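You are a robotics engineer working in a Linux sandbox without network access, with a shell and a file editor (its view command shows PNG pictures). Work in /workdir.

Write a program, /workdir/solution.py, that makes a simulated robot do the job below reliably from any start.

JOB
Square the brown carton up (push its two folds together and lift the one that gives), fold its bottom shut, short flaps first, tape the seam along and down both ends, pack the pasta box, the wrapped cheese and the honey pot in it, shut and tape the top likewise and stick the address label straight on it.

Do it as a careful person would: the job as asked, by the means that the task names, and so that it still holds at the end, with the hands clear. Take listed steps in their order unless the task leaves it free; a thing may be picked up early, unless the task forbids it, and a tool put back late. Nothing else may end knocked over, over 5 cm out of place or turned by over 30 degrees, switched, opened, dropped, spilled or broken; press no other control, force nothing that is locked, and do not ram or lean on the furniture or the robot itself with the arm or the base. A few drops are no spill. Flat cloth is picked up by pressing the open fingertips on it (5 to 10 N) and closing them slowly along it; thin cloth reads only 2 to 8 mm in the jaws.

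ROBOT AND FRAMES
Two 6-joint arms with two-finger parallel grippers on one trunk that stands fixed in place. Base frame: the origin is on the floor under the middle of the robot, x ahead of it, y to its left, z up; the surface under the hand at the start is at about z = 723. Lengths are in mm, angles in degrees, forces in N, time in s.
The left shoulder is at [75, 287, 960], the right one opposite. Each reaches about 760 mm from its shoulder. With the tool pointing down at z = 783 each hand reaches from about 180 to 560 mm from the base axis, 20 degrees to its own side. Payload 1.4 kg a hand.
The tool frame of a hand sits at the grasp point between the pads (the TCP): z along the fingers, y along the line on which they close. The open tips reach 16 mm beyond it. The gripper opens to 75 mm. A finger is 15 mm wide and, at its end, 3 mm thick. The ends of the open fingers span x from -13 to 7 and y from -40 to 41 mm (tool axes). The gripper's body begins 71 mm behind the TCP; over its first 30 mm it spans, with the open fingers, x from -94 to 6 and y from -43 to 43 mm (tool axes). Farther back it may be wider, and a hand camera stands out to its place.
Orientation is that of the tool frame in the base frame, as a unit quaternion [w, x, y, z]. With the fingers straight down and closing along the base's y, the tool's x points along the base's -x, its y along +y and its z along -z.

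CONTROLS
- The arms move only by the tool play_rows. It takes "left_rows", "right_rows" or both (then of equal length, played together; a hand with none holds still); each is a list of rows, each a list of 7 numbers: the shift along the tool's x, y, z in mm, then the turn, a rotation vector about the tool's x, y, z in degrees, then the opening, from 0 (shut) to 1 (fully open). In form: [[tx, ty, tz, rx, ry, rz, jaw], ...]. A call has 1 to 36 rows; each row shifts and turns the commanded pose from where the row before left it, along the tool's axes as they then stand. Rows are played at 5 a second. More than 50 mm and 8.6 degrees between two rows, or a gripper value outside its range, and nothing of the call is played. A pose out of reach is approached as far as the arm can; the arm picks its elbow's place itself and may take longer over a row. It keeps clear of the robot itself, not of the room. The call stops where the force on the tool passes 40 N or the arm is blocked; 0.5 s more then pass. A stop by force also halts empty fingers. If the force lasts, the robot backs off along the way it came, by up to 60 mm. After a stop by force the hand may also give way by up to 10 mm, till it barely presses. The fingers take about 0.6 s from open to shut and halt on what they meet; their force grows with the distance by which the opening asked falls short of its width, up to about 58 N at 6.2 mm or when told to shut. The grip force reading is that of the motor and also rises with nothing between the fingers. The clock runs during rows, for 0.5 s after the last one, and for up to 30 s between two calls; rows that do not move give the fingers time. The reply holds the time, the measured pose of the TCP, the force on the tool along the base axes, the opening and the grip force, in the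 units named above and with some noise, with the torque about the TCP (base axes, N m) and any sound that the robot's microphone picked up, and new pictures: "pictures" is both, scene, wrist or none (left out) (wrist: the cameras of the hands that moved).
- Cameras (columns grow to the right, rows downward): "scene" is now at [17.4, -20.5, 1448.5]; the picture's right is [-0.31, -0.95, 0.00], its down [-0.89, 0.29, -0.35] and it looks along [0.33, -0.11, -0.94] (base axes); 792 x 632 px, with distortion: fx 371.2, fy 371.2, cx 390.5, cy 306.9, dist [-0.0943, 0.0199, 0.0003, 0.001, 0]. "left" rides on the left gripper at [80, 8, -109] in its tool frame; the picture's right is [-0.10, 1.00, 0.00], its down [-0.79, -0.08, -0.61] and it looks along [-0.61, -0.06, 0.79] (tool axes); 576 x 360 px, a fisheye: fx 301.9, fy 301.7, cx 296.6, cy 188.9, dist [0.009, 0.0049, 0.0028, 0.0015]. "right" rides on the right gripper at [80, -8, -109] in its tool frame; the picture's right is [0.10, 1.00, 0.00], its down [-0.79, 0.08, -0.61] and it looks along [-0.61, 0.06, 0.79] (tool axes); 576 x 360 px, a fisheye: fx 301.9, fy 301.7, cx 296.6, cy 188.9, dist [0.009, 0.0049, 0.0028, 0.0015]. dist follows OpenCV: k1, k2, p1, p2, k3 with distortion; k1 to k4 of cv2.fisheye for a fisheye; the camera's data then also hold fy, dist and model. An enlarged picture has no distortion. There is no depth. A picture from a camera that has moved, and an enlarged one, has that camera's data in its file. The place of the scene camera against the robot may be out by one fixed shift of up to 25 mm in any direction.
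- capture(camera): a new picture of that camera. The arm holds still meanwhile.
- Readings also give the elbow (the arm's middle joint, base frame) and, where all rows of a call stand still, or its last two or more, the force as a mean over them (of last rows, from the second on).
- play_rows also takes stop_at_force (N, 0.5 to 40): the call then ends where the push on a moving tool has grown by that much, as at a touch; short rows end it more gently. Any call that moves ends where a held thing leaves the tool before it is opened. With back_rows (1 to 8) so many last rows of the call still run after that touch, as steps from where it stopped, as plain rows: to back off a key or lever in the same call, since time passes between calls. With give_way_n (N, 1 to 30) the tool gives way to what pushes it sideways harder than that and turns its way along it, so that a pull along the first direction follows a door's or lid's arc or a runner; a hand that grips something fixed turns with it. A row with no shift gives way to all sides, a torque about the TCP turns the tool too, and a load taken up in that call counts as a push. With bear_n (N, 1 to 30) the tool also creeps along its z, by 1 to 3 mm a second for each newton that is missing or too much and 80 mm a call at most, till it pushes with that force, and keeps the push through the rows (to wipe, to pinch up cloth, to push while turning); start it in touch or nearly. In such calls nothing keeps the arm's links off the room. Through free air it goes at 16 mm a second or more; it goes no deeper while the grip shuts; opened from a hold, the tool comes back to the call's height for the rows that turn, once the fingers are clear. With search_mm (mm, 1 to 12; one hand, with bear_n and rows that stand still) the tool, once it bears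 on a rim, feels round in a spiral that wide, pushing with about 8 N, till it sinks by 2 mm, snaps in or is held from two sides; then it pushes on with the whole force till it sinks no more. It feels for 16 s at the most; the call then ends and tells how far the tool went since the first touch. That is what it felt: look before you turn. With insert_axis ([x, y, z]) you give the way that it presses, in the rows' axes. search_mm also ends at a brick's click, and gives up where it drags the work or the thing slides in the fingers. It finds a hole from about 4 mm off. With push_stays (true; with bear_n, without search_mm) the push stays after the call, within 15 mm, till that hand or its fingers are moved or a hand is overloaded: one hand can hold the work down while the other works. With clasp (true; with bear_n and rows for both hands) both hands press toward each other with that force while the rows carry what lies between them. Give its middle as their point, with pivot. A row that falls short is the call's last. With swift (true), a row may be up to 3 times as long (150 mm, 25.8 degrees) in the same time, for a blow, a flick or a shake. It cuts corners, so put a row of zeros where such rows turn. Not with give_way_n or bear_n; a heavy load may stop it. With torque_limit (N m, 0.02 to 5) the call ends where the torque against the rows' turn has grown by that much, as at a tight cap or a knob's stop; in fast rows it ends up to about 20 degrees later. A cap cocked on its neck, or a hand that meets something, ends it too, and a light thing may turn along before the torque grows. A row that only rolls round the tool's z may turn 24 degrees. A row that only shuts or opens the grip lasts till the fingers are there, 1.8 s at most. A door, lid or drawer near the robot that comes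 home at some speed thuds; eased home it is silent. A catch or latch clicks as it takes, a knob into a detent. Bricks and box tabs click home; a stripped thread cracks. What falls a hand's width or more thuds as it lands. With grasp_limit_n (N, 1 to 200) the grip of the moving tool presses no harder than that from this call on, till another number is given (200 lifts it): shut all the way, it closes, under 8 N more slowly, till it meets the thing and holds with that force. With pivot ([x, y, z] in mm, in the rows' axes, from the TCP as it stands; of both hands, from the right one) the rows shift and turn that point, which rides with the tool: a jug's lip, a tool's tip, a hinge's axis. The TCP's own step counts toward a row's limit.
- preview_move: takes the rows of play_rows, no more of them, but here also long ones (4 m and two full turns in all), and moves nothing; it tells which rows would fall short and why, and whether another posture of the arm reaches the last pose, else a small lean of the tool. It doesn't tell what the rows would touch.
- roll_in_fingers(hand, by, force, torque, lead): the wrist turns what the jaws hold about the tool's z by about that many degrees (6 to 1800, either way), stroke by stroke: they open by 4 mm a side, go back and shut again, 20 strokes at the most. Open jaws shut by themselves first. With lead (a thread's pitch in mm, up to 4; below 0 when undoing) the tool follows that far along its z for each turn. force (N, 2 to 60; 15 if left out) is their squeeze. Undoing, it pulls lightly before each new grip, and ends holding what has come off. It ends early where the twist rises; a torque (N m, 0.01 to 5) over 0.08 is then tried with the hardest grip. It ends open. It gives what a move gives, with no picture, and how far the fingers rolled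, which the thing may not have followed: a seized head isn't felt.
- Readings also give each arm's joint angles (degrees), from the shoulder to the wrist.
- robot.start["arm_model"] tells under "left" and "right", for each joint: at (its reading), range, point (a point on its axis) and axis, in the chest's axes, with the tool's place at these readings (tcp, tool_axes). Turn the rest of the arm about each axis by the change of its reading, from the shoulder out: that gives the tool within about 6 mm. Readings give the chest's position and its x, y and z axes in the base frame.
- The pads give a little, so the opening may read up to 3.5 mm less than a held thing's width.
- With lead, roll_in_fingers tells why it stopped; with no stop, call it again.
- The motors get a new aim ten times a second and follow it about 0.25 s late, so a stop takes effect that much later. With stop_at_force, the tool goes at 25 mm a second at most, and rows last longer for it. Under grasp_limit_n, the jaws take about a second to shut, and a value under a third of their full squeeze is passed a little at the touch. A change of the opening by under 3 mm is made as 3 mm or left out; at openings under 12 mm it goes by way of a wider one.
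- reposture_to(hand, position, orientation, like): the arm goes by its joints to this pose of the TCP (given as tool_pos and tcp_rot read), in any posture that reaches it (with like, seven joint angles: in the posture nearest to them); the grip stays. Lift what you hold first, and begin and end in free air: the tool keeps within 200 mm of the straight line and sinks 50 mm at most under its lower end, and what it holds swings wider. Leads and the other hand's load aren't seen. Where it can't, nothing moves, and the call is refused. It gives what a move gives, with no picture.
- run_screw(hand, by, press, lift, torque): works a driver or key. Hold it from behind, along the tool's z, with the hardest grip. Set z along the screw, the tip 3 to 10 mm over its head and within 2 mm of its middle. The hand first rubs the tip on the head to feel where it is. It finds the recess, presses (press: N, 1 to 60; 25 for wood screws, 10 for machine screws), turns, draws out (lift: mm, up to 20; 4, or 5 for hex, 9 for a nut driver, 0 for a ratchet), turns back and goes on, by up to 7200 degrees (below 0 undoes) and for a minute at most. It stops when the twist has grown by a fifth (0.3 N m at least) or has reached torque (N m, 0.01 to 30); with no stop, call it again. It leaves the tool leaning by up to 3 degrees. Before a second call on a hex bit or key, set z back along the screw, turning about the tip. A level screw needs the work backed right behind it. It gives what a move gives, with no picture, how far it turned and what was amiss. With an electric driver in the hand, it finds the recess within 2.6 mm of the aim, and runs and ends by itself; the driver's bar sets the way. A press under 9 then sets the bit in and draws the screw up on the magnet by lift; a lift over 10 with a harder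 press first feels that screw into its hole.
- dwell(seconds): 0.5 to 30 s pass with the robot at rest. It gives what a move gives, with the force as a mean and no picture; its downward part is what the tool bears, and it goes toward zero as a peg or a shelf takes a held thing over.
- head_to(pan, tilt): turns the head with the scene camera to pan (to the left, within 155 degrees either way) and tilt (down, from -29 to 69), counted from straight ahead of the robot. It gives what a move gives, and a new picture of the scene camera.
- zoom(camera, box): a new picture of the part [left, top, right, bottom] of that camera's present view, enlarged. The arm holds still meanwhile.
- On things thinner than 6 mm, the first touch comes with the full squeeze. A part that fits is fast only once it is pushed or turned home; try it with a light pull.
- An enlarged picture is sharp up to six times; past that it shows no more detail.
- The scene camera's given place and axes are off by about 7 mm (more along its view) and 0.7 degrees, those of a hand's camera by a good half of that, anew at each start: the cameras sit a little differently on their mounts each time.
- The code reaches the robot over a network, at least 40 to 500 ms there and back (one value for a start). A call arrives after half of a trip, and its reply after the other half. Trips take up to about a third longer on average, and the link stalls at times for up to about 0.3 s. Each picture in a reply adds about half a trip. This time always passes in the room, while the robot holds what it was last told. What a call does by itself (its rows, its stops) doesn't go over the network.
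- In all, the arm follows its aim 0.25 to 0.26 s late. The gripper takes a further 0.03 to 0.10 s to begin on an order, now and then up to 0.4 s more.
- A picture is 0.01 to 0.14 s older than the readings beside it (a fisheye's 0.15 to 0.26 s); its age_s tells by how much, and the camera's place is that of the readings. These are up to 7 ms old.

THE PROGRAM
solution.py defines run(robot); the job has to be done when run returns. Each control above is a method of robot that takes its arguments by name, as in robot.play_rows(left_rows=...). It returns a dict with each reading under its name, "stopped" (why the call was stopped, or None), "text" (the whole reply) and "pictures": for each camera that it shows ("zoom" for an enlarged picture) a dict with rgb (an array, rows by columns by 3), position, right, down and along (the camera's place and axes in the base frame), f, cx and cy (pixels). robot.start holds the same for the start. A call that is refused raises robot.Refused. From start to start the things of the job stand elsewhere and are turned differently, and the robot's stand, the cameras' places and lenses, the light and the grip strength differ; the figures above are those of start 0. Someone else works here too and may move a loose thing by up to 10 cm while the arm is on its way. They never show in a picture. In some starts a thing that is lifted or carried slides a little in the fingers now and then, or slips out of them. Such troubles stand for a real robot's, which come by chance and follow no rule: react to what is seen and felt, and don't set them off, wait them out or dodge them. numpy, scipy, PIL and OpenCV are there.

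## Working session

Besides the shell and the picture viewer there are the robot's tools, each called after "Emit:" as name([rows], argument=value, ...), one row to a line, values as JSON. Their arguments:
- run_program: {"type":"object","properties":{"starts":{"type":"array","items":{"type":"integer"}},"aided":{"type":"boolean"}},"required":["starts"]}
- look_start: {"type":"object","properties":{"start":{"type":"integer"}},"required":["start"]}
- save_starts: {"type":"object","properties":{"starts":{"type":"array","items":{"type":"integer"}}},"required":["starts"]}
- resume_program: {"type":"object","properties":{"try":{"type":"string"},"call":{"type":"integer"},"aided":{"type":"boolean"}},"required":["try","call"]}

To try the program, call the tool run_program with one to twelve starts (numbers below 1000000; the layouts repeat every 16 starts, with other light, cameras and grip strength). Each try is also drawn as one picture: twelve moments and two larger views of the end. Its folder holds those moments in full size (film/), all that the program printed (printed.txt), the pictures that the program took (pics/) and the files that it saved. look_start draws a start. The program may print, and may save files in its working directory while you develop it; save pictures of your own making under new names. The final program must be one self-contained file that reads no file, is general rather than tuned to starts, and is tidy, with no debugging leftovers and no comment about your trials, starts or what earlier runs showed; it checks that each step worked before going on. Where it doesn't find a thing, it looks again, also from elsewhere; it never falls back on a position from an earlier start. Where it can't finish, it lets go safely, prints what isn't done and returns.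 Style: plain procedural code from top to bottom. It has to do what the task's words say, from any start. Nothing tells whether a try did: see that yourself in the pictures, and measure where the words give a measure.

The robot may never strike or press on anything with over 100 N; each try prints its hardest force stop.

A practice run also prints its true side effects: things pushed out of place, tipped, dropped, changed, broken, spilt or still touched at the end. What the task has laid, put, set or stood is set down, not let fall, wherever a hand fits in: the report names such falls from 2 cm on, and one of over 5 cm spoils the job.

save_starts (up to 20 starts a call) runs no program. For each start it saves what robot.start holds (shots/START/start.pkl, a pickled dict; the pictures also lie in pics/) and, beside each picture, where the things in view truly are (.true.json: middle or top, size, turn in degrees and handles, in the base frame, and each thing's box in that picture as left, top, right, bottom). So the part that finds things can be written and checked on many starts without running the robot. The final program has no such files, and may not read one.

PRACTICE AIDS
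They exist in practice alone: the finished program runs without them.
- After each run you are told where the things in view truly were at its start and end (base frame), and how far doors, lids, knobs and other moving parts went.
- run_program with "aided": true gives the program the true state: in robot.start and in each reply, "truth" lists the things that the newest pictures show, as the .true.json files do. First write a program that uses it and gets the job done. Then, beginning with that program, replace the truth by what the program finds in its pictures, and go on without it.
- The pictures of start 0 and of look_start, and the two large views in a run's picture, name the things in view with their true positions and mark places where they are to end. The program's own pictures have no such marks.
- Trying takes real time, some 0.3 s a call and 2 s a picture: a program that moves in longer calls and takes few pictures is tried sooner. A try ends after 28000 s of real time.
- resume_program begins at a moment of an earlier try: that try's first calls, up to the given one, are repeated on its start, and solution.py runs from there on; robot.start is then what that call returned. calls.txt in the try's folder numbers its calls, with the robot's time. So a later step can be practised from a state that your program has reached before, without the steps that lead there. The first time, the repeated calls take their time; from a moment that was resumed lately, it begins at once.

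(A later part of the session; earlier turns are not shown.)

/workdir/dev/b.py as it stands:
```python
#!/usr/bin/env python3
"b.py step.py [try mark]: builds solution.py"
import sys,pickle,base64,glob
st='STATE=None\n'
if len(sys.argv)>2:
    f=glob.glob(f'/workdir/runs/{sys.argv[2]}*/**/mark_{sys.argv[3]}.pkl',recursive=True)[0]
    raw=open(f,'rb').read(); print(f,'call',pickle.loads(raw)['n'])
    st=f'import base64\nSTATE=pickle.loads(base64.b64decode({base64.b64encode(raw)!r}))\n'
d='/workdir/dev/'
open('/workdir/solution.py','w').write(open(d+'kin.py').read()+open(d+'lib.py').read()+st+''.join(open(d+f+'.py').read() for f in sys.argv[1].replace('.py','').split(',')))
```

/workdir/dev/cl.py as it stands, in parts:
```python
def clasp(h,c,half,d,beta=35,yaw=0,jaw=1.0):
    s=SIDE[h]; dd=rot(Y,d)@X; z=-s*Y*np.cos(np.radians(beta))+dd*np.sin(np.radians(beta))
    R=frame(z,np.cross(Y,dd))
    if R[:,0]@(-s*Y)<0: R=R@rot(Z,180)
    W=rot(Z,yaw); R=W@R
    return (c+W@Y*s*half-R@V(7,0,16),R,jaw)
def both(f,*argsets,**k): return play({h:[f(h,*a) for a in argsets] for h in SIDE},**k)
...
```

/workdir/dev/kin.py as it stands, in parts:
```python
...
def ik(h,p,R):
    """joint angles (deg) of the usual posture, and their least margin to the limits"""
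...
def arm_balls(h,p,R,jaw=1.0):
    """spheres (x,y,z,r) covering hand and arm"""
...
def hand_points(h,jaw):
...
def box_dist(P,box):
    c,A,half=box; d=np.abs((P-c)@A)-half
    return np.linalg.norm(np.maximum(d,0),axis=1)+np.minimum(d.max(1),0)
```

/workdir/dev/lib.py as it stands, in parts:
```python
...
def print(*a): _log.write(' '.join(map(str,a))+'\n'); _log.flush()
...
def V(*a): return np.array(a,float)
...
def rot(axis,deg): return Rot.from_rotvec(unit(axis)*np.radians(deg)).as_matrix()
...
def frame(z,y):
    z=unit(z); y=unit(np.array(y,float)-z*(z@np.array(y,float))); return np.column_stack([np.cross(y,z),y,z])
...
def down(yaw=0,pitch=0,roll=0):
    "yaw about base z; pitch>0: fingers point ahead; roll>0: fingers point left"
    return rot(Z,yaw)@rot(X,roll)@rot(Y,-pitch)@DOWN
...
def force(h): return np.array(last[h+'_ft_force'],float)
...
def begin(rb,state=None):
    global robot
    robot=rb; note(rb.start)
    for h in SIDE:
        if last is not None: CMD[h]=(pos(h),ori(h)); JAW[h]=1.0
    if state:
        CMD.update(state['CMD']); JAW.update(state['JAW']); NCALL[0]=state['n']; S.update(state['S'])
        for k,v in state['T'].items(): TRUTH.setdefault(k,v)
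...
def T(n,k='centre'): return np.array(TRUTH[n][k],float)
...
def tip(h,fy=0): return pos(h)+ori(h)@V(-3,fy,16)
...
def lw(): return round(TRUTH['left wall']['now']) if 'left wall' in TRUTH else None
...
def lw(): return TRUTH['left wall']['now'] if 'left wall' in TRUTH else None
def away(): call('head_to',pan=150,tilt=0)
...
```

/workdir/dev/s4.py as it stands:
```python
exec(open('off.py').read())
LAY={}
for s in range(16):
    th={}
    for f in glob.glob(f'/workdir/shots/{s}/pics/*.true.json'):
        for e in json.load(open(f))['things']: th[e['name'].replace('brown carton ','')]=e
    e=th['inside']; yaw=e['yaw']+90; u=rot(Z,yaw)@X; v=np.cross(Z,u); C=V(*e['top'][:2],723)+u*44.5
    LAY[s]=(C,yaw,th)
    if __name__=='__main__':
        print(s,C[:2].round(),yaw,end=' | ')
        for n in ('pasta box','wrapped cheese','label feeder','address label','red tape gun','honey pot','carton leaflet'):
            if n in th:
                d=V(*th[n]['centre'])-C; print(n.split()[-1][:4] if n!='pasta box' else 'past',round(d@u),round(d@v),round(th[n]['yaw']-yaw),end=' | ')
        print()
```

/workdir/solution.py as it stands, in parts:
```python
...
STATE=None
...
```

```bash
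cd /workdir; cat runs/03[45]*/log.txt
```

```text
  TEXT 3 stopped in row 9 (left hand): the force on the tool changed by as much as was asked; the commanded pose now lies on the row's line, as far along as the tool got
  TEXT 4 stopped in row 9 (right hand): the force on the tool changed by as much as was asked; the commanded pose now lies on the row's line, as far along as the tool got
touch -1.4180094715627547 0.8853958985332611 [1.  0.3 0.3] [-5.8 -1.4  1. ]
in l 131.0 -0.7 r -244.6 12.4 tilt -25.8 19.5 F 5 [-7.1 -2.5  2.8] ang 2.0 [-0.   0.5  2. ] 734.0
h6 l 130.6 -0.8 r -241.1 6.8 tilt -25.7 16.3 F 4 [-4.1 -9.7 14. ] ang 2.0 [0. 0. 6.] 733.0
  F l 88.9 7.7 r -134.9 33.3 tilt -36.3 39.8 F 1 [-7.7 -3.8  2.6] ang 2.0 [ -5.1 -30.7   6. ] 733.0
  up l 88.0 7.3 r -134.9 50.9 tilt -36.4 40.1 F -0 [ 2.9  0.9 -3.8] ang 2.0 [ -5.1 -31.2   5. ] 733.0
h7.5 l 120.7 -0.4 r -220.6 7.2 tilt -28.0 20.5 F -1 [-1.1 -7.7 23.5] ang 2.0 [ -3.9 -36.1   6. ] 733.0
  F l 87.8 7.6 r -113.0 30.9 tilt -36.4 40.1 F 0 [-8.4 -3.7  3.8] ang 2.0 [ -9.1 -31.8   6. ] 733.0
  up l 87.6 8.0 r -111.1 47.7 tilt -36.5 40.6 F -0 [ 9.4  3.2 -3.6] ang 2.0 [ -8.  -32.3   6. ] 733.0
h9 l 120.5 -0.5 r -200.6 9.1 tilt -28.4 20.5 F 0 [ 4.1 -4.6 18.2] ang 2.0 [ -7.9 -37.8   6. ] 733.0
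  F l 88.4 6.5 r -90.6 34.8 tilt -36.3 40.3 F 0 [-7.5 -3.9  2.6] ang 2.0 [-11.1 -31.8   2. ] 734.0
  up l 88.0 6.8 r -90.2 51.1 tilt -36.5 40.6 F 0 [ 2.1  0.9 -4.1] ang 2.0 [-11.  -32.3   3. ] 734.0
h10.5 l 120.8 -0.5 r -189.3 10.5 tilt -27.9 18.0 F 1 [ 5.9 -5.1 15.2] ang 2.0 [ -9.8 -40.8   6. ] 733.0
  F l 86.8 8.4 r -78.5 41.5 tilt -36.8 40.5 F -1 [-8.9 -5.5  2.6] ang 2.0 [-10.5 -33.3   2. ] 734.0
  up l 86.5 8.6 r -77.8 58.0 tilt -36.9 40.8 F 1 [ 2.4  1.4 -4.1] ang 2.0 [-10.5 -33.3   2. ] 734.0
h12 l 118.8 -0.6 r -174.0 11.8 tilt -28.5 19.1 F -1 [-5.9 -8.7 11.5] ang 2.0 [ -3.7 -43.1   6. ] 733.0
  F l 86.4 8.2 r -62.9 43.6 tilt -37.1 40.8 F 2 [-9.1 -4.2  2.2] ang 2.0 [ -7.  -33.2   2. ] 734.0
  up l 86.3 8.2 r -58.9 60.7 tilt -37.1 41.6 F 1 [ 2.1  1.  -3.5] ang 2.0 [ -7.  -33.2   2. ] 734.0
h13.5 l 120.2 -0.6 r -155.8 13.1 tilt -28.4 19.7 F -1 [-7.5 -7.7  9.6] ang 2.0 [ -8.2 -61.3   2. ] 734.0
  F l 85.1 7.7 r -40.1 48.1 tilt -37.4 41.3 F 1 [-3.4 -2.9  2.6] ang 2.0 [ -8.2 -60.8   2. ] 734.0
  up l 85.1 7.6 r -39.3 65.7 tilt -37.4 41.7 F 1 [10.6  5.2 -3.1] ang 2.0 [ -8.2 -60.8   2. ] 734.0
  !! reach left [601.2 218.2 857.5] [  3.5  78.7  13.8  97.6  67.  -24.3] -50.7
  TEXT 2 left hand out of reach, approached as far as the arm can: row 9 (row 9: joint 4 at its end (1 is at the shoulder); short by 18.0 mm and 2.0 degrees)
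  TEXT 3 stopped in row 10 (left hand): the force on the tool changed by as much as was asked; the commanded pose now lies on the row's line, as far along as the tool got
touch 134.14067369924476 121.34944747791212 [-10.4  -0.3  -1. ] [-2.2  0.2  1.7]
  !! reach left [492.4 185.1 847.7] [  6.7  78.1  14.2  98.4  62.2 -21. ] -10.4
  TEXT 6 left hand out of reach, approached as far as the arm can: row 10 (row 10: joint 4 at its end (1 is at the shoulder); short by 5.0 mm and 2.0 degrees)
in l 61.1 -21.4 r -242.9 15.0 tilt -26.8 20.5 F 0 [ 0.1 -0.7  2. ] ang 2.0 [0. 0. 2.] 734.0
  !! reach left [503.7 203.1 842.3] [  6.3  77.7  14.   96.3  67.8 -21.9] -8.3
  TEXT 7 left hand out of reach, approached as far as the arm can: row 3 (row 3: joint 4 at its end (1 is at the shoulder); short by 8.0 mm and 2.0 degrees)
  !! reach left [490.6 182.2 848.8] [  6.8  78.1  14.3  98.7  61.3 -20.9] -10.7
h6 l 55.2 -27.0 r -216.9 11.8 tilt -28.4 20.5 F 3 [-8.  -3.4 -0.6] ang 2.0 [0. 0. 2.] 734.0
  !! reach left [461.2 127.  882.4] [  8.1  79.8  13.8 106.7  42.  -17.8] -18.7
  TEXT 12 left hand out of reach, approached as far as the arm can: row 1 (row 1: joint 4 at its end (1 is at the shoulder); short by 5.0 mm and 2.0 degrees)
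  F l 54.7 -27.1 r -209.7 14.3 tilt -28.5 21.9 F 4 [-0.6 -0.4  0.6] ang 2.0 [0. 0. 2.] 734.0
  !! reach left [460.3 125.7 883.1] [  8.1  79.9  13.8 106.8  41.5 -17.7] -18.8
  TEXT 13 left hand out of reach, approached as far as the arm can: row 5 (row 5: joint 4 at its end (1 is at the shoulder); short by 4.0 mm and 1.0 degrees)
  up l 43.1 -22.5 r -188.0 27.2 tilt -32.1 26.0 F -1 [-3.4 -1.5  0.4] ang 2.0 [0. 0. 2.] 734.0
  !! reach left [485.3 173.5 852.4] [  7.   78.3  14.4  99.8  58.5 -20.4] -11.8
  TEXT 14 left hand out of reach, approached as far as the arm can: row 2 (row 2: joint 4 at its end (1 is at the shoulder); short by 4.0 mm and 1.0 degrees)
  !! reach left [503.7 203.1 842.3] [  6.3  77.7  14.   96.3  67.8 -21.9] -8.3
  TEXT 15 left hand out of reach, approached as far as the arm can: row 6 (row 6: joint 4 at its end (1 is at the shoulder); short by 6.0 mm and 1.0 degrees)
  !! reach left [490.6 182.2 848.8] [  6.8  78.1  14.3  98.7  61.3 -20.9] -10.7
h7.5 l 54.5 -25.7 r -192.8 11.8 tilt -28.7 20.6 F -5 [-9.  -4.3  0. ] ang 2.0 [0. 0. 2.] 734.0
  !! reach left [461.2 127.  882.4] [  8.1  79.8  13.8 106.7  42.  -17.8] -18.7
  TEXT 19 left hand out of reach, approached as far as the arm can: row 2 (row 2: joint 4 at its end (1 is at the shoulder); short by 5.0 mm and 2.0 degrees)
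  F l 48.9 -26.9 r -177.3 17.4 tilt -30.3 23.7 F 5 [-7.8 -3.1 -0.2] ang 2.0 [0. 0. 2.] 734.0
  !! reach left [459.2 123.3 884.6] [  8.2  79.4  15.1 106.5  40.7 -17.7] -18.5
  TEXT 20 left hand out of reach, approached as far as the arm can: row 4 (row 4: joint 4 at its end (1 is at the shoulder); short by 3.0 mm and 1.0 degrees)
  up l 41.0 -19.8 r -159.8 27.9 tilt -32.5 27.0 F -4 [-9.6 -3.6 -1.1] ang 2.0 [0. 0. 2.] 734.0
  !! reach left [485.3 173.5 852.4] [  7.   78.3  14.4  99.8  58.5 -20.4] -11.8
  TEXT 21 left hand out of reach, approached as far as the arm can: row 2 (row 2: joint 4 at its end (1 is at the shoulder); short by 4.0 mm and 1.0 degrees)
  !! reach left [503.7 203.1 842.3] [  6.3  77.7  14.   96.3  67.8 -21.9] -8.3
  TEXT 22 left hand out of reach, approached as far as the arm can: row 6 (row 6: joint 4 at its end (1 is at the shoulder); short by 7.0 mm and 1.0 degrees)
  !! reach left [490.6 182.2 848.8] [  6.8  78.1  14.3  98.7  61.3 -20.9] -10.7
h9 l 54.4 -27.8 r -168.6 14.0 tilt -28.6 20.5 F -2 [-8.7 -4.  -0.6] ang 2.0 [0. 0. 2.] 734.0
  !! reach left [461.2 127.  882.4] [  8.1  79.8  13.8 106.7  42.  -17.8] -18.7
  TEXT 25 left hand out of reach, approached as far as the arm can: row 2 (row 2: joint 4 at its end (1 is at the shoulder); short by 5.0 mm and 2.0 degrees)
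  F l 48.7 -26.8 r -154.3 19.5 tilt -30.0 23.3 F 6 [-9.5 -4.8 -0.2] ang 2.0 [0. 0. 2.] 734.0
  !! reach left [459.2 123.3 884.6] [  8.2  79.4  15.1 106.5  40.7 -17.7] -18.5
  TEXT 26 left hand out of reach, approached as far as the arm can: row 5 (row 5: joint 4 at its end (1 is at the shoulder); short by 4.0 mm and 1.0 degrees)
  up l 37.0 -20.7 r -131.3 32.0 tilt -33.3 27.8 F -1 [-0.7 -0.8  1.7] ang 2.0 [0. 0. 2.] 734.0
  !! reach left [485.3 173.5 852.4] [  7.   78.3  14.4  99.8  58.5 -20.4] -11.8
  TEXT 27 left hand out of reach, approached as far as the arm can: row 2 (row 2: joint 4 at its end (1 is at the shoulder); short by 4.0 mm and 1.0 degrees)
  !! reach left [503.7 203.1 842.3] [  6.3  77.7  14.   96.3  67.8 -21.9] -8.3
  TEXT 28 left hand out of reach, approached as far as the arm can: row 6 (row 6: joint 4 at its end (1 is at the shoulder); short by 7.0 mm and 1.0 degrees)
  !! reach left [490.6 182.2 848.8] [  6.8  78.1  14.3  98.7  61.3 -20.9] -10.7
h10.5 l 52.7 -27.0 r -140.8 19.6 tilt -28.8 21.2 F -1 [-10.   -5.4  -0.5] ang 2.0 [0. 0. 2.] 734.0
  !! reach left [461.1 126.8 882.5] [  8.1  79.8  13.8 106.7  41.9 -17.8] -18.7
  TEXT 30 left hand out of reach, approached as far as the arm can: row 3 (row 3: joint 4 at its end (1 is at the shoulder); short by 4.0 mm and 2.0 degrees)
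  F l 43.9 -25.5 r -119.0 28.2 tilt -31.6 25.4 F 4 [-10.1  -5.3  -1.4] ang 2.0 [0. 0. 2.] 734.0
  !! reach left [459.2 123.3 884.6] [  8.2  79.4  15.1 106.5  40.7 -17.7] -18.5
  TEXT 31 left hand out of reach, approached as far as the arm can: row 4 (row 4: joint 4 at its end (1 is at the shoulder); short by 4.0 mm and 1.0 degrees)
  up l 35.4 -19.7 r -101.0 37.1 tilt -34.0 28.5 F 1 [-5.1 -2.8  0.9] ang 2.0 [0. 0. 2.] 734.0
  !! reach left [485.3 173.5 852.4] [  7.   78.3  14.4  99.8  58.5 -20.4] -11.8
  TEXT 32 left hand out of reach, approached as far as the arm can: row 2 (row 2: joint 4 at its end (1 is at the shoulder); short by 4.0 mm and 1.0 degrees)
  !! reach left [503.7 203.1 842.3] [  6.3  77.7  14.   96.3  67.8 -21.9] -8.3
  TEXT 33 left hand out of reach, approached as far as the arm can: row 7 (row 7: joint 4 at its end (1 is at the shoulder); short by 7.0 mm and 1.0 degrees)
  !! reach left [490.6 182.2 848.8] [  6.8  78.1  14.3  98.7  61.3 -20.9] -10.7
h12 l 53.6 -26.1 r -114.4 16.9 tilt -28.7 21.0 F 2 [-11.7  -5.9  -1.6] ang 2.0 [0. 0. 2.] 734.0
  !! reach left [461.3 127.2 882.3] [  8.1  79.8  13.8 106.7  42.1 -17.8] -18.7
  !! arms -2 at row 12 of 15 call 37
  TEXT 37 left hand out of reach, approached as far as the arm can: row 2 (row 2: joint 4 at its end (1 is at the shoulder); short by 5.0 mm and 2.0 degrees)
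  F l 48.5 -25.3 r -99.5 22.5 tilt -30.3 24.3 F -4 [-12.   -6.5  -1.6] ang 2.0 [0. 0. 2.] 734.0
  !! reach left [460.3 125.8 883. ] [  8.1  79.8  14.  106.7  41.6 -17.7] -18.7
  TEXT 38 left hand out of reach, approached as far as the arm can: row 4 (row 4: joint 4 at its end (1 is at the shoulder); short by 4.0 mm and 1.0 degrees)
  up l 38.5 -21.7 r -81.2 32.7 tilt -33.2 27.9 F 4 [-6.4 -4.6  0.5] ang 2.0 [0. 0. 2.] 734.0
  !! reach left [485.3 173.5 852.4] [  7.   78.3  14.4  99.8  58.5 -20.4] -11.8
  TEXT 39 left hand out of reach, approached as far as the arm can: row 2 (row 2: joint 4 at its end (1 is at the shoulder); short by 5.0 mm and 0.0 degrees)
  !! reach right [501.5  12.7 882.9] [28.8 72.4 13.8 81.5 81.4 55.6] -0.0
  !! reach left [503.7 203.1 842.3] [  6.3  77.7  14.   96.3  67.8 -21.9] -8.3
  TEXT 40 left hand out of reach, approached as far as the arm can: row 7 (row 7: joint 4 at its end (1 is at the shoulder); short by 7.0 mm and 1.0 degrees)
  !! reach left [490.6 182.2 848.8] [  6.8  78.1  14.3  98.7  61.3 -20.9] -10.7
h13.5 l 54.9 -27.6 r -94.8 16.7 tilt -28.6 20.6 F 5 [-0.5 -0.6  3.6] ang 2.0 [0. 0. 2.] 734.0
  !! reach left [461.5 127.5 882.1] [  8.1  79.8  13.8 106.6  42.2 -17.8] -18.6
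  !! arms -9 at row 10 of 14 call 43
  TEXT 43 left hand out of reach, approached as far as the arm can: row 1 (row 1: joint 4 at its end (1 is at the shoulder); short by 5.0 mm and 2.0 degrees)
  F l 54.4 -27.5 r -87.2 20.4 tilt -28.7 22.1 F 1 [0.3 0.  3.7] ang 2.0 [0. 0. 2.] 734.0
  !! reach right [518.6  43.3 896.7] [29.9 71.9 13.8 74.  78.7 57.1] -0.2
  !! reach left [460.5 126.1 882.9] [  8.1  79.9  13.8 106.8  41.7 -17.8] -18.8
  !! arms 3 at row 17 of 23 call 44
  TEXT 44 left hand out of reach, approached as far as the arm can: row 4 (row 4: joint 4 at its end (1 is at the shoulder); short by 4.0 mm and 1.0 degrees)
  up l 44.2 -22.9 r -69.2 30.4 tilt -31.5 26.5 F 4 [ 0.6 -0.4  2.6] ang 2.0 [0. 0. 2.] 734.0
  !! reach left [485.3 173.5 852.4] [  7.   78.3  14.4  99.8  58.5 -20.4] -11.8
  TEXT 45 left hand out of reach, approached as far as the arm can: row 1 (row 1: joint 4 at its end (1 is at the shoulder); short by 3.0 mm and 1.0 degrees)
```

```bash
cd /workdir/dev; cat off.py; cat > s5.py <<'E'
exec(open('s4.py').read().replace("__name__=='__main__'","0"))
import matplotlib
E
python3 -c "import matplotlib" 2>&1 | tail -1
cat > s5.py <<'E'
exec(open('s4.py').read().replace("__name__=='__main__'","0"))
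W=400;k=0.42;o=np.full((4*330,4*480,3),255,np.uint8)
for s in range(16):
    C,yaw,th=LAY[s]; im=np.full((330,480,3),245,np.uint8)
    px=lambda P:(int(240-P[1]*k*0.95),int(330-(P[0]-80)*k*0.95))
    def rect(c,a,b,y,col):
        R=rot(Z,y); cv2.polylines(im,[np.array([px(V(*c[:2],0)+R@V(i*a/2,j*b/2,0)) for i,j in((1,1),(1,-1),(-1,-1),(-1,1))])],True,col,1)
    for x in range(200,900,100): cv2.line(im,px((x,600)),px((x,-600)),(225,225,225)); cv2.putText(im,str(x),(0,px((x,0))[1]),0,0.3,(0,0,0))
    for y in range(-500,600,100): cv2.line(im,px((100,y)),px((900,y)),(225,225,225) if y else (180,180,180))
    rect(C-rot(Z,yaw)@Y*80,262,400,yaw,(0,90,160))
    for n,col in (('pasta box',(200,0,0)),('wrapped cheese',(0,160,200)),('label feeder',(0,0,0)),('red tape gun',(0,0,255)),('honey pot',(0,200,200)),('carton leaflet',(0,150,0))):
        if n in th: rect(th[n]['centre'],*th[n]['size'][:2],th[n]['yaw'],col)
    cv2.putText(im,str(s),(30,15),0,0.5,(0,0,0)); o[s//4*330:s//4*330+330,s%4*480:s%4*480+480]=im
    print(s,(C-rot(Z,yaw)@Y*80)[:2].round(),yaw,th.get('carton leaflet',{}).get('centre'),th.get('carton leaflet',{}).get('yaw'),th.get('carton leaflet',{}).get('size'),[n for n in th if 'flap' not in n and 'wall' not in n and n not in('pasta box','wrapped cheese','label feeder','red tape gun','honey pot','carton leaflet','inside','address label','brown carton')])
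cv2.imwrite('/workdir/pics/lay.png',o)
E
python3 s5.py
```

```text
"offline helpers"
import os,glob,json,sys
os.chdir('/workdir/dev')
exec(open('kin.py').read()); exec(open('lib.py').read().replace("_log=open('log.txt','w')\n","").replace("def print(*a): _log.write(' '.join(map(str,a))+'\\n'); _log.flush()\n",""))
def load(tr,name):
    f=glob.glob(f'/workdir/runs/{tr}*/pics/{name}*.png')[0]
    c=json.load(open(f[:-4]+'.json')); c={k:(np.array(v,float) if isinstance(v,list) else v) for k,v in c.items()}
    c['rgb']=cv2.imread(f)[:,:,::-1].copy(); return c
def ortho(c,o,ax,ay,w,h,res,grid=20,g=0.7):
    "o: middle; ax: picture right; ay: picture down"
    u,v=np.meshgrid((np.arange(int(w/res))+.5)*res-w/2,(np.arange(int(h/res))+.5)*res-h/2)
    P=np.array(o,float)+u[...,None]*ax+v[...,None]*ay; m=project(c,P).astype(np.float32)
    im=cv2.remap(c['rgb'],m[...,0],m[...,1],cv2.INTER_CUBIC); im=(255*(im/255.)**g).astype(np.uint8)
    if grid:
        ov=im.copy()
        for a in np.arange(-(w//2//grid)*grid,w/2,grid):
            x=int((a+w/2)/res); cv2.line(ov,(x,0),(x,9999),(0,255,255),1); cv2.putText(im,f'{a:.0f}',(x+1,10),0,0.35,(255,255,0)); cv2.putText(ov,f'{a:.0f}',(x+1,10),0,0.35,(255,255,0))
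        for a in np.arange(-(h//2//grid)*grid,h/2,grid):
            y=int((a+h/2)/res); cv2.line(ov,(0,y),(9999,y),(0,255,255),1); cv2.putText(im,f'{a:.0f}',(1,y-1),0,0.35,(255,255,0)); cv2.putText(ov,f'{a:.0f}',(1,y-1),0,0.35,(255,255,0))
        im=cv2.addWeighted(im,0.7,ov,0.3,0)
    return im
def out(ims,axis=0): cv2.imwrite('/workdir/pics/m.png',np.concatenate(ims,axis)[:,:,::-1])
ModuleNotFoundError: No module named 'matplotlib'
0 [ 354. -115.] 0.0 None None None []
1 [ 373. -109.] 19.0 None None None []
2 [508.  21.] -26.0 None None None []
3 [492.  58.] -10.0 None None None []
4 [ 368. -115.] -9.0 None None None []
5 [376. -50.] 21.0 None None None []
6 [377. -47.] 7.0 None None None []
7 [326. -64.] 6.0 None None None []
8 [504.  35.] 0.0 None None None []
9 [478.  84.] 9.0 None None None []
10 [450.  33.] -1.0 None None None []
11 [444.  78.] 15.0 None None None []
12 [455. -13.] 3.0 None None None []
13 [454. -15.] 0.0 None None None []
14 [404. -15.] 0.0 None None None []
15 [422.  30.] -8.0 None None None []
```

View /workdir/pics/lay.png

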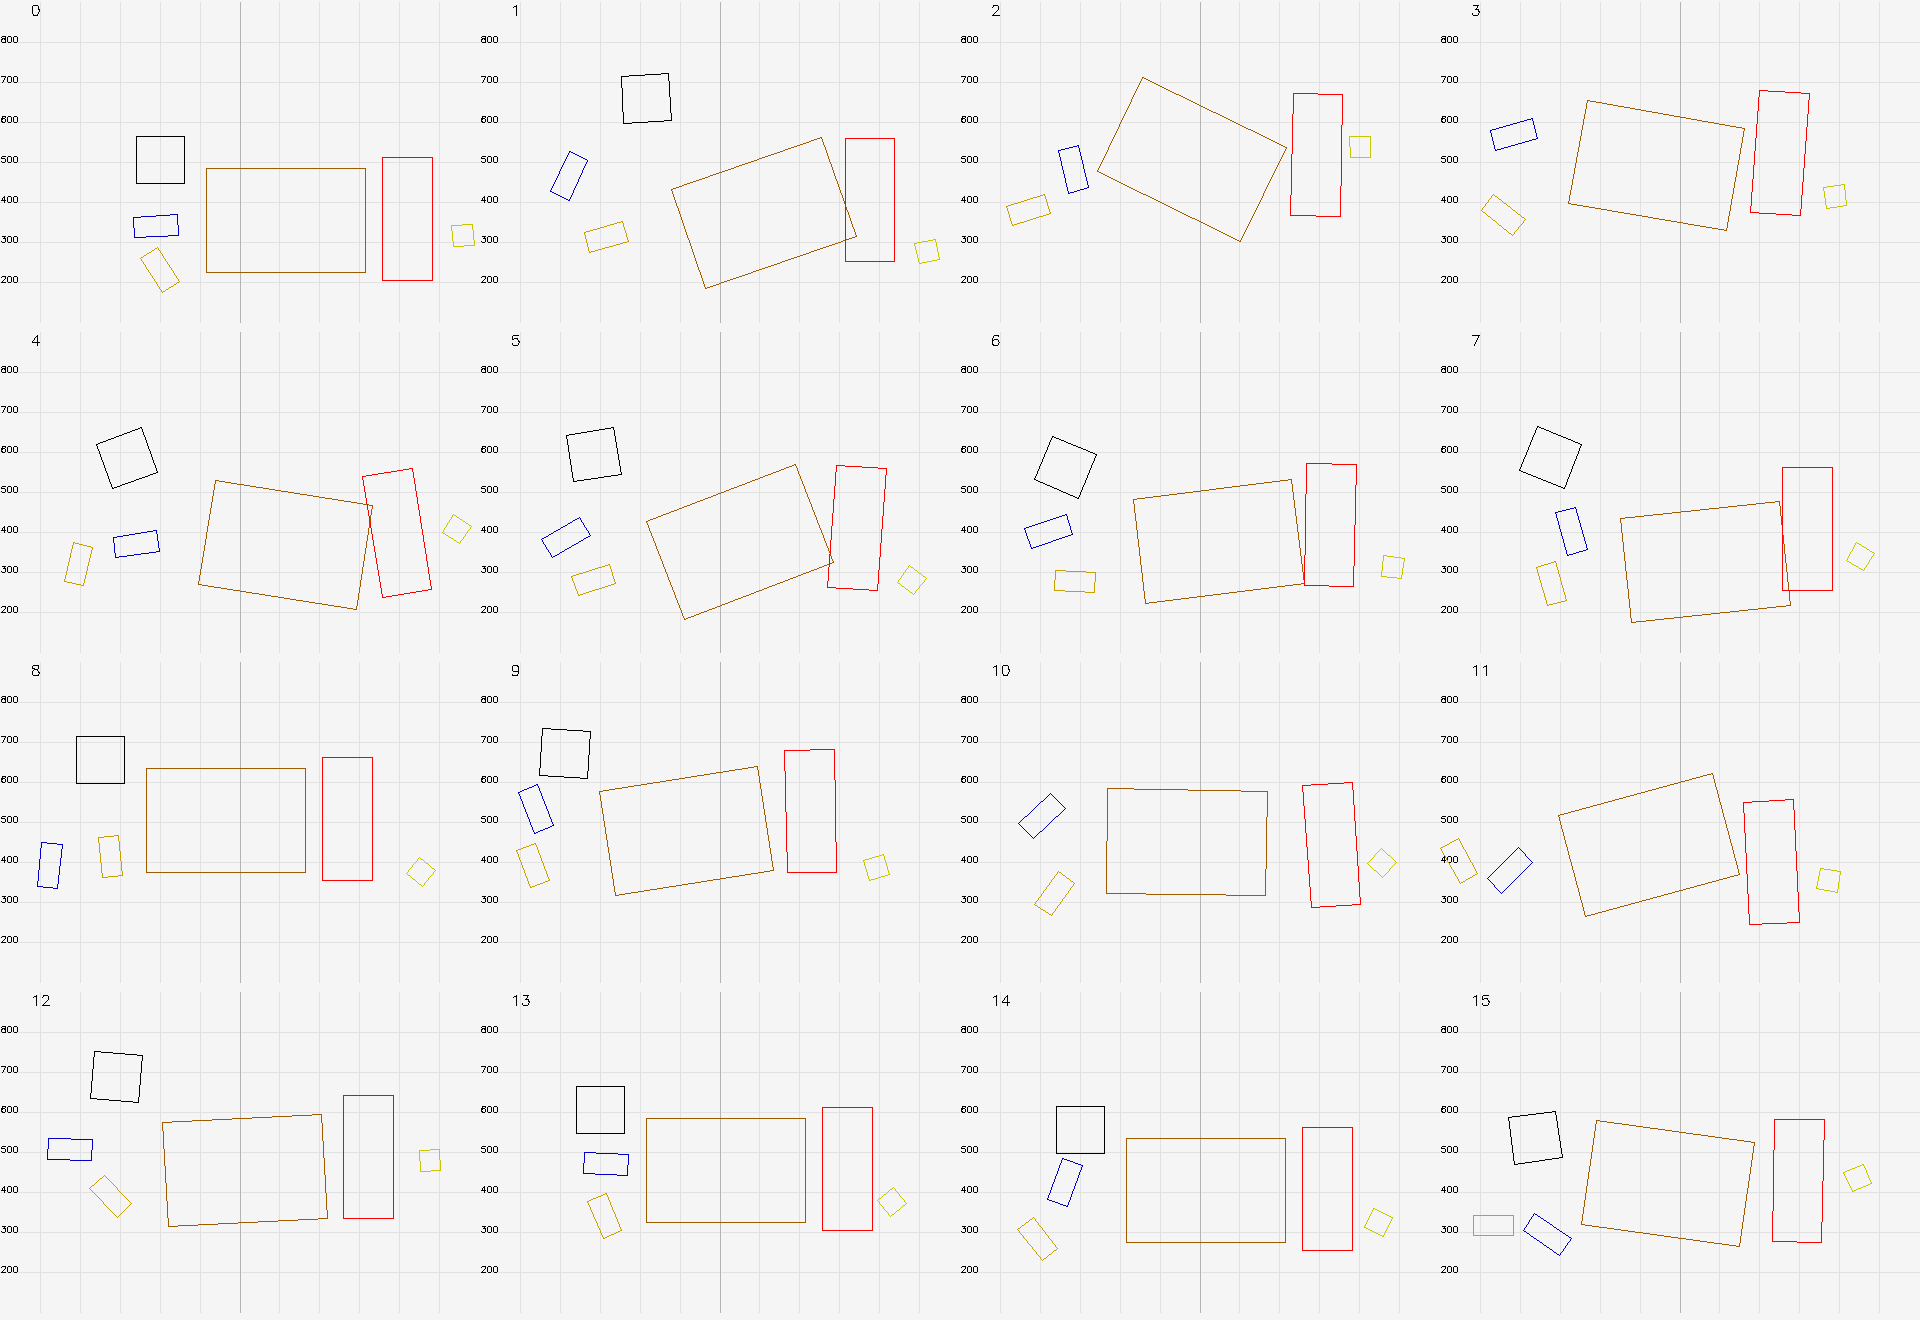

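```bash
cd /workdir; python3 - <<'E'
from PIL import Image
ims=[Image.open(f'shots/{s}/pics/000_scene.png').convert('RGB').resize((475,379)).point(lambda v:int(255*(v/255)**0.7)) for s in (0,1,2,4,5,7,8,11,14)]
o=Image.new('RGB',(475*3,379*3))
for i,m in enumerate(ims): o.paste(m,(i%3*475,i//3*379))
o.save('pics/m.png')
E
```

```text
(no output)
```

View /workdir/pics/m.png

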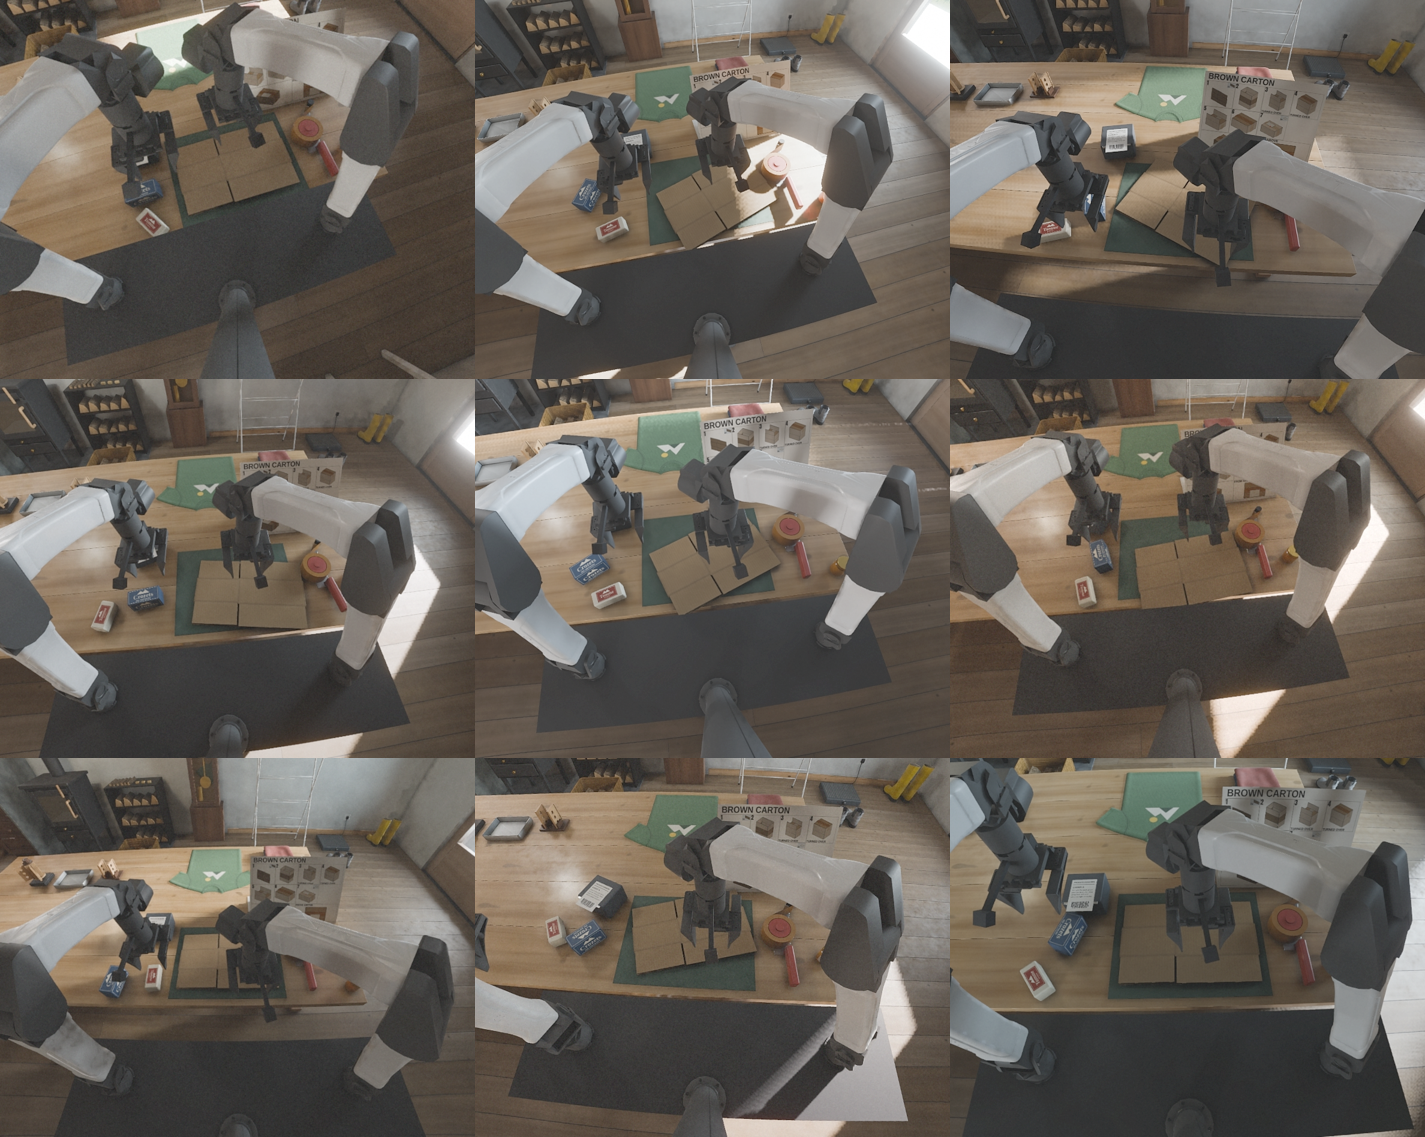

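```bash
cd /workdir/dev
cat >> kin.py <<'E'
def boards(c,A,bottom=(0,0,0,0),top=(0,0,0,0)):
    "A: columns = axis bottom->top, toward the left wall, toward the back wall; flap angles l,r,f,b"
    a,l,n=A.T; B={}
    for k,(nm,o,t,w,d) in enumerate((('l',l,n,80,122),('r',-l,n,80,122),('f',-n,l,120,82),('b',n,l,120,82))):
        B[nm]=(c+o*d,np.column_stack([a,t,o]),np.array([51,w,1.5]))
        for e,ang,tag in ((-1,bottom[k],'B'),(1,top[k],'T')):
            r=np.radians(ang); f=e*a*np.cos(r)-o*np.sin(r); hinge=c+o*d+e*a*(47 if k<2 else 51)
            B[nm+tag]=(hinge+f*40,np.column_stack([f,t,np.cross(f,t)]),np.array([40,w-4,1.5]))
    return B
def clearance(h,p,R,jaw,boxes,skip=0):
    "least distance of hand and arm from the boxes; skip: length of the finger ends left out"
    H=hand_points(h,jaw); H=H[H[:,2]<16.5-skip]; P=p+H@R.T; A=arm_balls(h,p,R,jaw)[:16]; best=(999,None)
    for k,b in boxes.items():
        d=box_dist(P,b); i=d.argmin(); e=(box_dist(A[:,:3],b)-A[:,3]).min()
        if d[i]<best[0]: best=(round(d[i]),k,tuple(H[i].round().astype(int).tolist()))
        if e<best[0]: best=(round(e),k,'arm')
    return best
def margin(h,p,R):
    "least margin (about degrees) to the joint limits and to the trunk"
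    q,m=ik(h,p,R)
    if m<-15: return m
    k=arm_balls(h,p,R,0.3)[10:16]
    return min(m,(np.hypot(np.maximum(k[:,0],0),np.maximum(np.abs(k[:,1])-170,0)).min()-185)/3,q[1]+45)
E
cat > s6.py <<'E'
exec(open('off.py').read())
for cx,cy,yaw in ((452,25,0),(452,0,30),(452,0,45),(452,-40,45),(452,-40,60),(420,-40,60),(420,-40,90)):
    A=rot(Z,yaw); c=V(cx,cy,807); B=boards(c,A); a,l,n=A.T; res=[]
    for psi in (0,15,30,45):
      for dip in (0,10,20):
        for off in (-60,-30,0):
            z=(a*np.cos(np.radians(psi))+l*np.sin(np.radians(psi))); R0=frame(z,-n); R=rot(l,dip)@R0
            p=c+n*82-a*(131-12)+l*off
            cl=clearance('right',p,R,0.5,{k:b for k,b in B.items() if k!='bB'})
            res.append((round(min(margin('right',p,R),margin('right',p-R[:,2]*35,R))),psi,dip,off,cl))
    res=[r for r in res if r[4][0]>5]; res.sort(key=lambda r:-r[0]); print(cx,cy,yaw,res[:3],[r for r in res if r[1]==30 and r[2]==10 and r[3]==0])
for cx,cy in ((400,0),(450,0),(450,-60),(450,60)):
    print(cx,cy,[(psi,round(margin('right',V(cx,cy-82,723+262-12+20),down(0,psi)))) for psi in (0,15,30,45)])
E
python3 s6.py
```

```text
452 25 0 [(-16, 45, 10, -30, (37, 'rB', (70, 7, -107))), (-16, 45, 20, 0, (21, 'rB', (70, 7, -107))), (-17, 45, 20, -60, (33, 'rB', (8, 19, -45)))] [(-22, 30, 10, 0, (39, 'rB', (100, 7, -107)))]
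452 0 30 [(12, 45, 20, -30, (38, 'rB', (70, 7, -107))), (10, 45, 20, 0, (21, 'rB', (70, 7, -107))), (6, 30, 20, -60, (43, 'rB', (8, 19, -35)))] [(-20, 30, 10, 0, (39, 'rB', (100, 7, -107)))]
452 0 45 [(10, 15, 20, -60, (46, 'b', (7, -22, 16))), (9, 15, 20, -30, (46, 'b', (7, -22, 16))), (8, 30, 10, -30, (50, 'b', (7, -19, 16)))] [(4, 30, 10, 0, (39, 'rB', (100, 7, -107)))]
452 -40 45 [(6, 15, 20, -30, (46, 'b', (7, -22, 16))), (5, 15, 10, -60, (49, 'rB', (8, 19, -25))), (4, 0, 20, -60, (47, 'b', (7, -22, 16)))] [(0, 30, 10, 0, (39, 'rB', (100, 7, -107)))]
452 -40 60 [(7, 0, 10, -60, (51, 'b', (-1, -19, 16))), (6, 0, 10, -30, (51, 'b', (-1, -19, 16))), (1, 0, 20, 0, (47, 'b', (-1, -22, 16)))] [(-55, 30, 10, 0, (39, 'rB', (100, 7, -107)))]
420 -40 60 [(7, 0, 10, -60, (51, 'b', (-1, -19, 16))), (2, 0, 20, 0, (47, 'b', (-1, -22, 16))), (-2, 0, 10, -30, (51, 'b', (-1, -19, 16)))] [(-54, 30, 10, 0, (39, 'rB', (100, 7, -107)))]
420 -40 90 [(-19, 15, 10, 0, (50, 'b', (7, -19, 16))), (-21, 15, 20, -30, (46, 'b', (7, -22, 16))), (-21, 15, 20, 0, (46, 'b', (7, -22, 16)))] [(-39, 30, 10, 0, (39, 'rB', (100, 7, -107)))]
400 0 [(0, -8), (15, 15), (30, 34), (45, 22)]
450 0 [(0, -19), (15, 8), (30, 32), (45, 36)]
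450 -60 [(0, -20), (15, 14), (30, 37), (45, 34)]
450 60 [(0, -25), (15, -8), (30, 21), (45, 39)]
```

```bash
cd /workdir/dev; cat > s6.py <<'E'
exec(open('off.py').read())
for cx,cy,yaw in ((452,25,0),(480,0,0),(500,0,0),(500,-60,0),(452,0,20),(452,0,40),(420,-40,40)):
    A=rot(Z,yaw); c=V(cx,cy,807); B=boards(c,A); a,l,n=A.T
    for psi in (15,30):
      row=[]
      for dip in (10,20,30,40,50):
        res=[]
        for off in (-40,0):
            z=(a*np.cos(np.radians(psi))+l*np.sin(np.radians(psi))); R0=frame(z,-n); R=rot(l,dip)@R0
            p=c+n*82-a*(131-12)+l*off
            res.append(round(min(margin('right',p,R),margin('right',p-R[:,2]*35,R))))
        row.append((dip,*res))
      print(cx,cy,yaw,psi,row)
E
python3 s6.py
```

```text
452 25 0 15 [(10, -24, -24), (20, -22, -21), (30, -18, -17), (40, -13, -12), (50, -6, -5)]
452 25 0 30 [(10, -23, -22), (20, -21, -20), (30, -19, -17), (40, -14, -13), (50, -8, -6)]
480 0 0 15 [(10, -18, -17), (20, -16, -15), (30, -12, -11), (40, -7, -5), (50, 0, 2)]
480 0 0 30 [(10, -17, -16), (20, -15, -14), (30, -13, -11), (40, -9, -6), (50, -2, 0)]
500 0 0 15 [(10, -13, -12), (20, -11, -10), (30, -7, -6), (40, -2, 0), (50, 6, 7)]
500 0 0 30 [(10, -12, -11), (20, -10, -9), (30, -8, -6), (40, -3, -1), (50, 4, 6)]
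500 -60 0 15 [(10, -15, -13), (20, -13, -11), (30, -10, -8), (40, -5, -3), (50, 3, 5)]
500 -60 0 30 [(10, -18, -13), (20, -11, -11), (30, -9, -9), (40, -5, -4), (50, 2, 3)]
452 0 20 15 [(10, -18, -22), (20, -16, -20), (30, -14, -17), (40, -10, -12), (50, -3, -5)]
452 0 20 30 [(10, -27, -21), (20, -8, -13), (30, -7, -11), (40, -3, -8), (50, 3, -1)]
452 0 40 15 [(10, -12, -19), (20, 4, -4), (30, 5, -3), (40, 9, 0), (50, 14, 7)]
452 0 40 30 [(10, 3, -5), (20, 6, 9), (30, 1, 11), (40, -1, 9), (50, -1, 9)]
420 -40 40 15 [(10, -24, -46), (20, -2, -9), (30, 0, -9), (40, 3, -6), (50, 8, -1)]
420 -40 40 30 [(10, 1, -13), (20, -11, 3), (30, -14, 1), (40, -13, 0), (50, -11, 1)]
```

```bash
cd /workdir; cat > dev/t20.py <<'E'
def run(rb):
    begin(rb,STATE)
    def st(k): print(k,'F %.0f %.0f'%(force('left')[1],force('right')[1]),lw(),T('left wall')-tip('left'),T('right wall')-tip('right'),T('left wall')[2],T('right wall')[2],T('left bottom flap')-T('left wall'))
    c=(T('left wall')+T('right wall'))/2; c[2]=807; H=108
    f=lambda h,c,half,d,yaw=0: clasp(h,c,half,d,35,yaw,1.0)
    both(f,(c+Z*90,170,50),(c+Z*10,150,35),(c,135,35),mm=20)
    both(f,(c,H,35),mm=4); st('clasp')
    for yaw in (3,10,0): both(f,(c,H,35,yaw),deg=2); st(f'yaw{yaw}')
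    e=c+V(131,0,-84)
    for t in (2,6,12,20,30,40,50,60,70):
        r=both(f,(e+rot(Y,t)@(c-e)-X*t*1.5,H,35+t),deg=2,mm=8); st(f't{t}')
        if abs(lw()-90)>12 or r['stopped']: break
    away()
E
python3 dev/b.py cl,t20 020 end
```

```text
/workdir/runs/020_start10/mark_end.pkl call 155
```

Emit:
resume_program(try="020_start10", call=155, aided=true)

```text
start 10: the program ran to its end; ended at 335 s after 7 calls; force stops 0; side effects: parcel left is still touched; parcel right bottom is still touched; picture: runs/035_start10/film.png
truly, at the start (base frame, mm): pasta box middle [517.0, 396.0, 750.0], turned 133.0 degrees; brown carton inside top [407.0, 114.0, 806.0], turned -91.0 degrees; wrapped cheese middle [321.0, 364.0, 740.0], turned 144.0 degrees; honey pot middle [398.0, -456.0, 751.0], turned 46.0 degrees; address label middle [665.0, 279.0, 795.0], turned -112.0 degrees; brown carton back bottom flap middle [356.0, -45.0, 734.0], turned to 0.0 degrees (shut 90.0, open 0.0); brown carton front bottom flap middle [360.0, 115.0, 725.0], turned to 0.0 degrees (shut 90.0, open 0.0); brown carton back wall middle [448.0, -47.0, 734.0], turned to 178.0 degrees (shut 90.0, open 0.0); brown carton left bottom flap middle [365.0, 155.0, 731.0], turned to 0.0 degrees (shut 90.0, open 0.0); brown carton left wall middle [452.0, 153.0, 731.0], turned to 2.0 degrees (shut 90.0, open 0.0); brown carton back top flap middle [539.0, -50.0, 734.0], turned to 0.0 degrees (shut 90.0, open 0.0); brown carton front top flap middle [543.0, 110.0, 725.0], turned to 0.0 degrees (shut 90.0, open 0.0); brown carton left top flap middle [540.0, 150.0, 731.0], turned to 0.0 degrees (shut 90.0, open 0.0); red tape gun middle [443.0, -330.0, 749.0], turned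 4.0 degrees
truly, at the end (base frame, mm): brown carton middle [493.0, 39.0, 764.0], turned -78.0 degrees; pasta box middle [517.0, 396.0, 750.0], turned 133.0 degrees; brown carton inside top [444.0, 56.0, 841.0], turned -78.0 degrees; wrapped cheese middle [321.0, 364.0, 740.0], turned 144.0 degrees; address label middle [665.0, 279.0, 795.0], turned -112.0 degrees; brown carton left wall middle [472.0, 138.0, 805.0], turned to 60.0 degrees (shut 90.0, open 0.0); brown carton left bottom flap middle [387.0, 121.0, 806.0], turned to -1.2 degrees (shut 90.0, open 0.0); brown carton right bottom flap middle [434.0, -106.0, 883.0], turned to -0.1 degrees (shut 90.0, open 0.0); brown carton right wall middle [520.0, -87.0, 883.0], turned to 60.0 degrees (shut 90.0, open 0.0); brown carton left top flap middle [558.0, 156.0, 805.0], turned to 0.7 degrees (shut 90.0, open 0.0); brown carton front bottom flap middle [404.0, 21.0, 765.0], turned to 1.1 degrees (shut 90.0, open 0.0); brown carton back bottom flap middle [410.0, -8.0, 925.0], turned to 0.0 degrees (shut 90.0, open 0.0); brown carton back wall middle [499.0, 11.0, 925.0], turned to 120.0 degrees (shut 90.0, open 0.0); brown carton front top flap middle [582.0, 58.0, 764.0], turned to 0.1 degrees (shut 90.0, open 0.0); brown carton right top flap middle [605.0, -69.0, 883.0], turned to -0.1 degrees (shut 90.0, open 0.0); brown carton back top flap middle [588.0, 30.0, 925.0], turned to 0.0 degrees (shut 90.0, open 0.0)
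truly, parts that move: brown carton back bottom flap turns from 90 (shut) to 0 (open) degrees: 0 at the start, 0 to 0 on the way, 0 at the end; brown carton front bottom flap turns from 90 (shut) to 0 (open) degrees: 0 at the start, 0 to 1.2 on the way, 1.1 at the end; brown carton back wall turns from 90 (shut) to 0 (open) degrees: 178 at the start, 98 to 178 on the way, 120 at the end; brown carton left bottom flap turns from 90 (shut) to 0 (open) degrees: 0 at the start, -1.2 to 0 on the way, -1.2 at the end; brown carton left wall turns from 90 (shut) to 0 (open) degrees: 2 at the start, 2 to 82 on the way, 60 at the end; brown carton back top flap turns from 90 (shut) to 0 (open) degrees: 0 at the start, 0 to 0 on the way, 0 at the end; brown carton front top flap turns from 90 (shut) to 0 (open) degrees: 0 at the start, 0 to 0.1 on the way, 0.1 at the end; brown carton left top flap turns from 90 (shut) to 0 (open) degrees: 0 at the start, 0 to 0.7 on the way, 0.7 at the end
```

```bash
cd /workdir; head -c 3000 runs/035*/log.txt
```

```text
clasp F 3 -3 69.9 [-11.4  -5.4   7.3] [25.4 -0.5 69.2] 806.0 872.0 [-87. -10.   0.]
yaw3 F 3 -1 65.9 [-1.1 -3.1  4.7] [34.3  1.9 77.2] 806.0 885.0 [-86. -16.   0.]
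yaw10 F 3 -1 65.3 [13.   1.5  6.7] [46.9  9.7 78.8] 806.0 887.0 [-83. -26.   0.]
yaw0 F -1 -3 58.7 [11.1 -3.8  2.6] [75.   3.  81.5] 805.0 883.0 [-86. -17.   0.]
t2 F -0 -0 59.8 [10.3 -2.7  0.6] [69.5  5.2 72.3] 805.0 884.0 [-85. -17.   0.]
```

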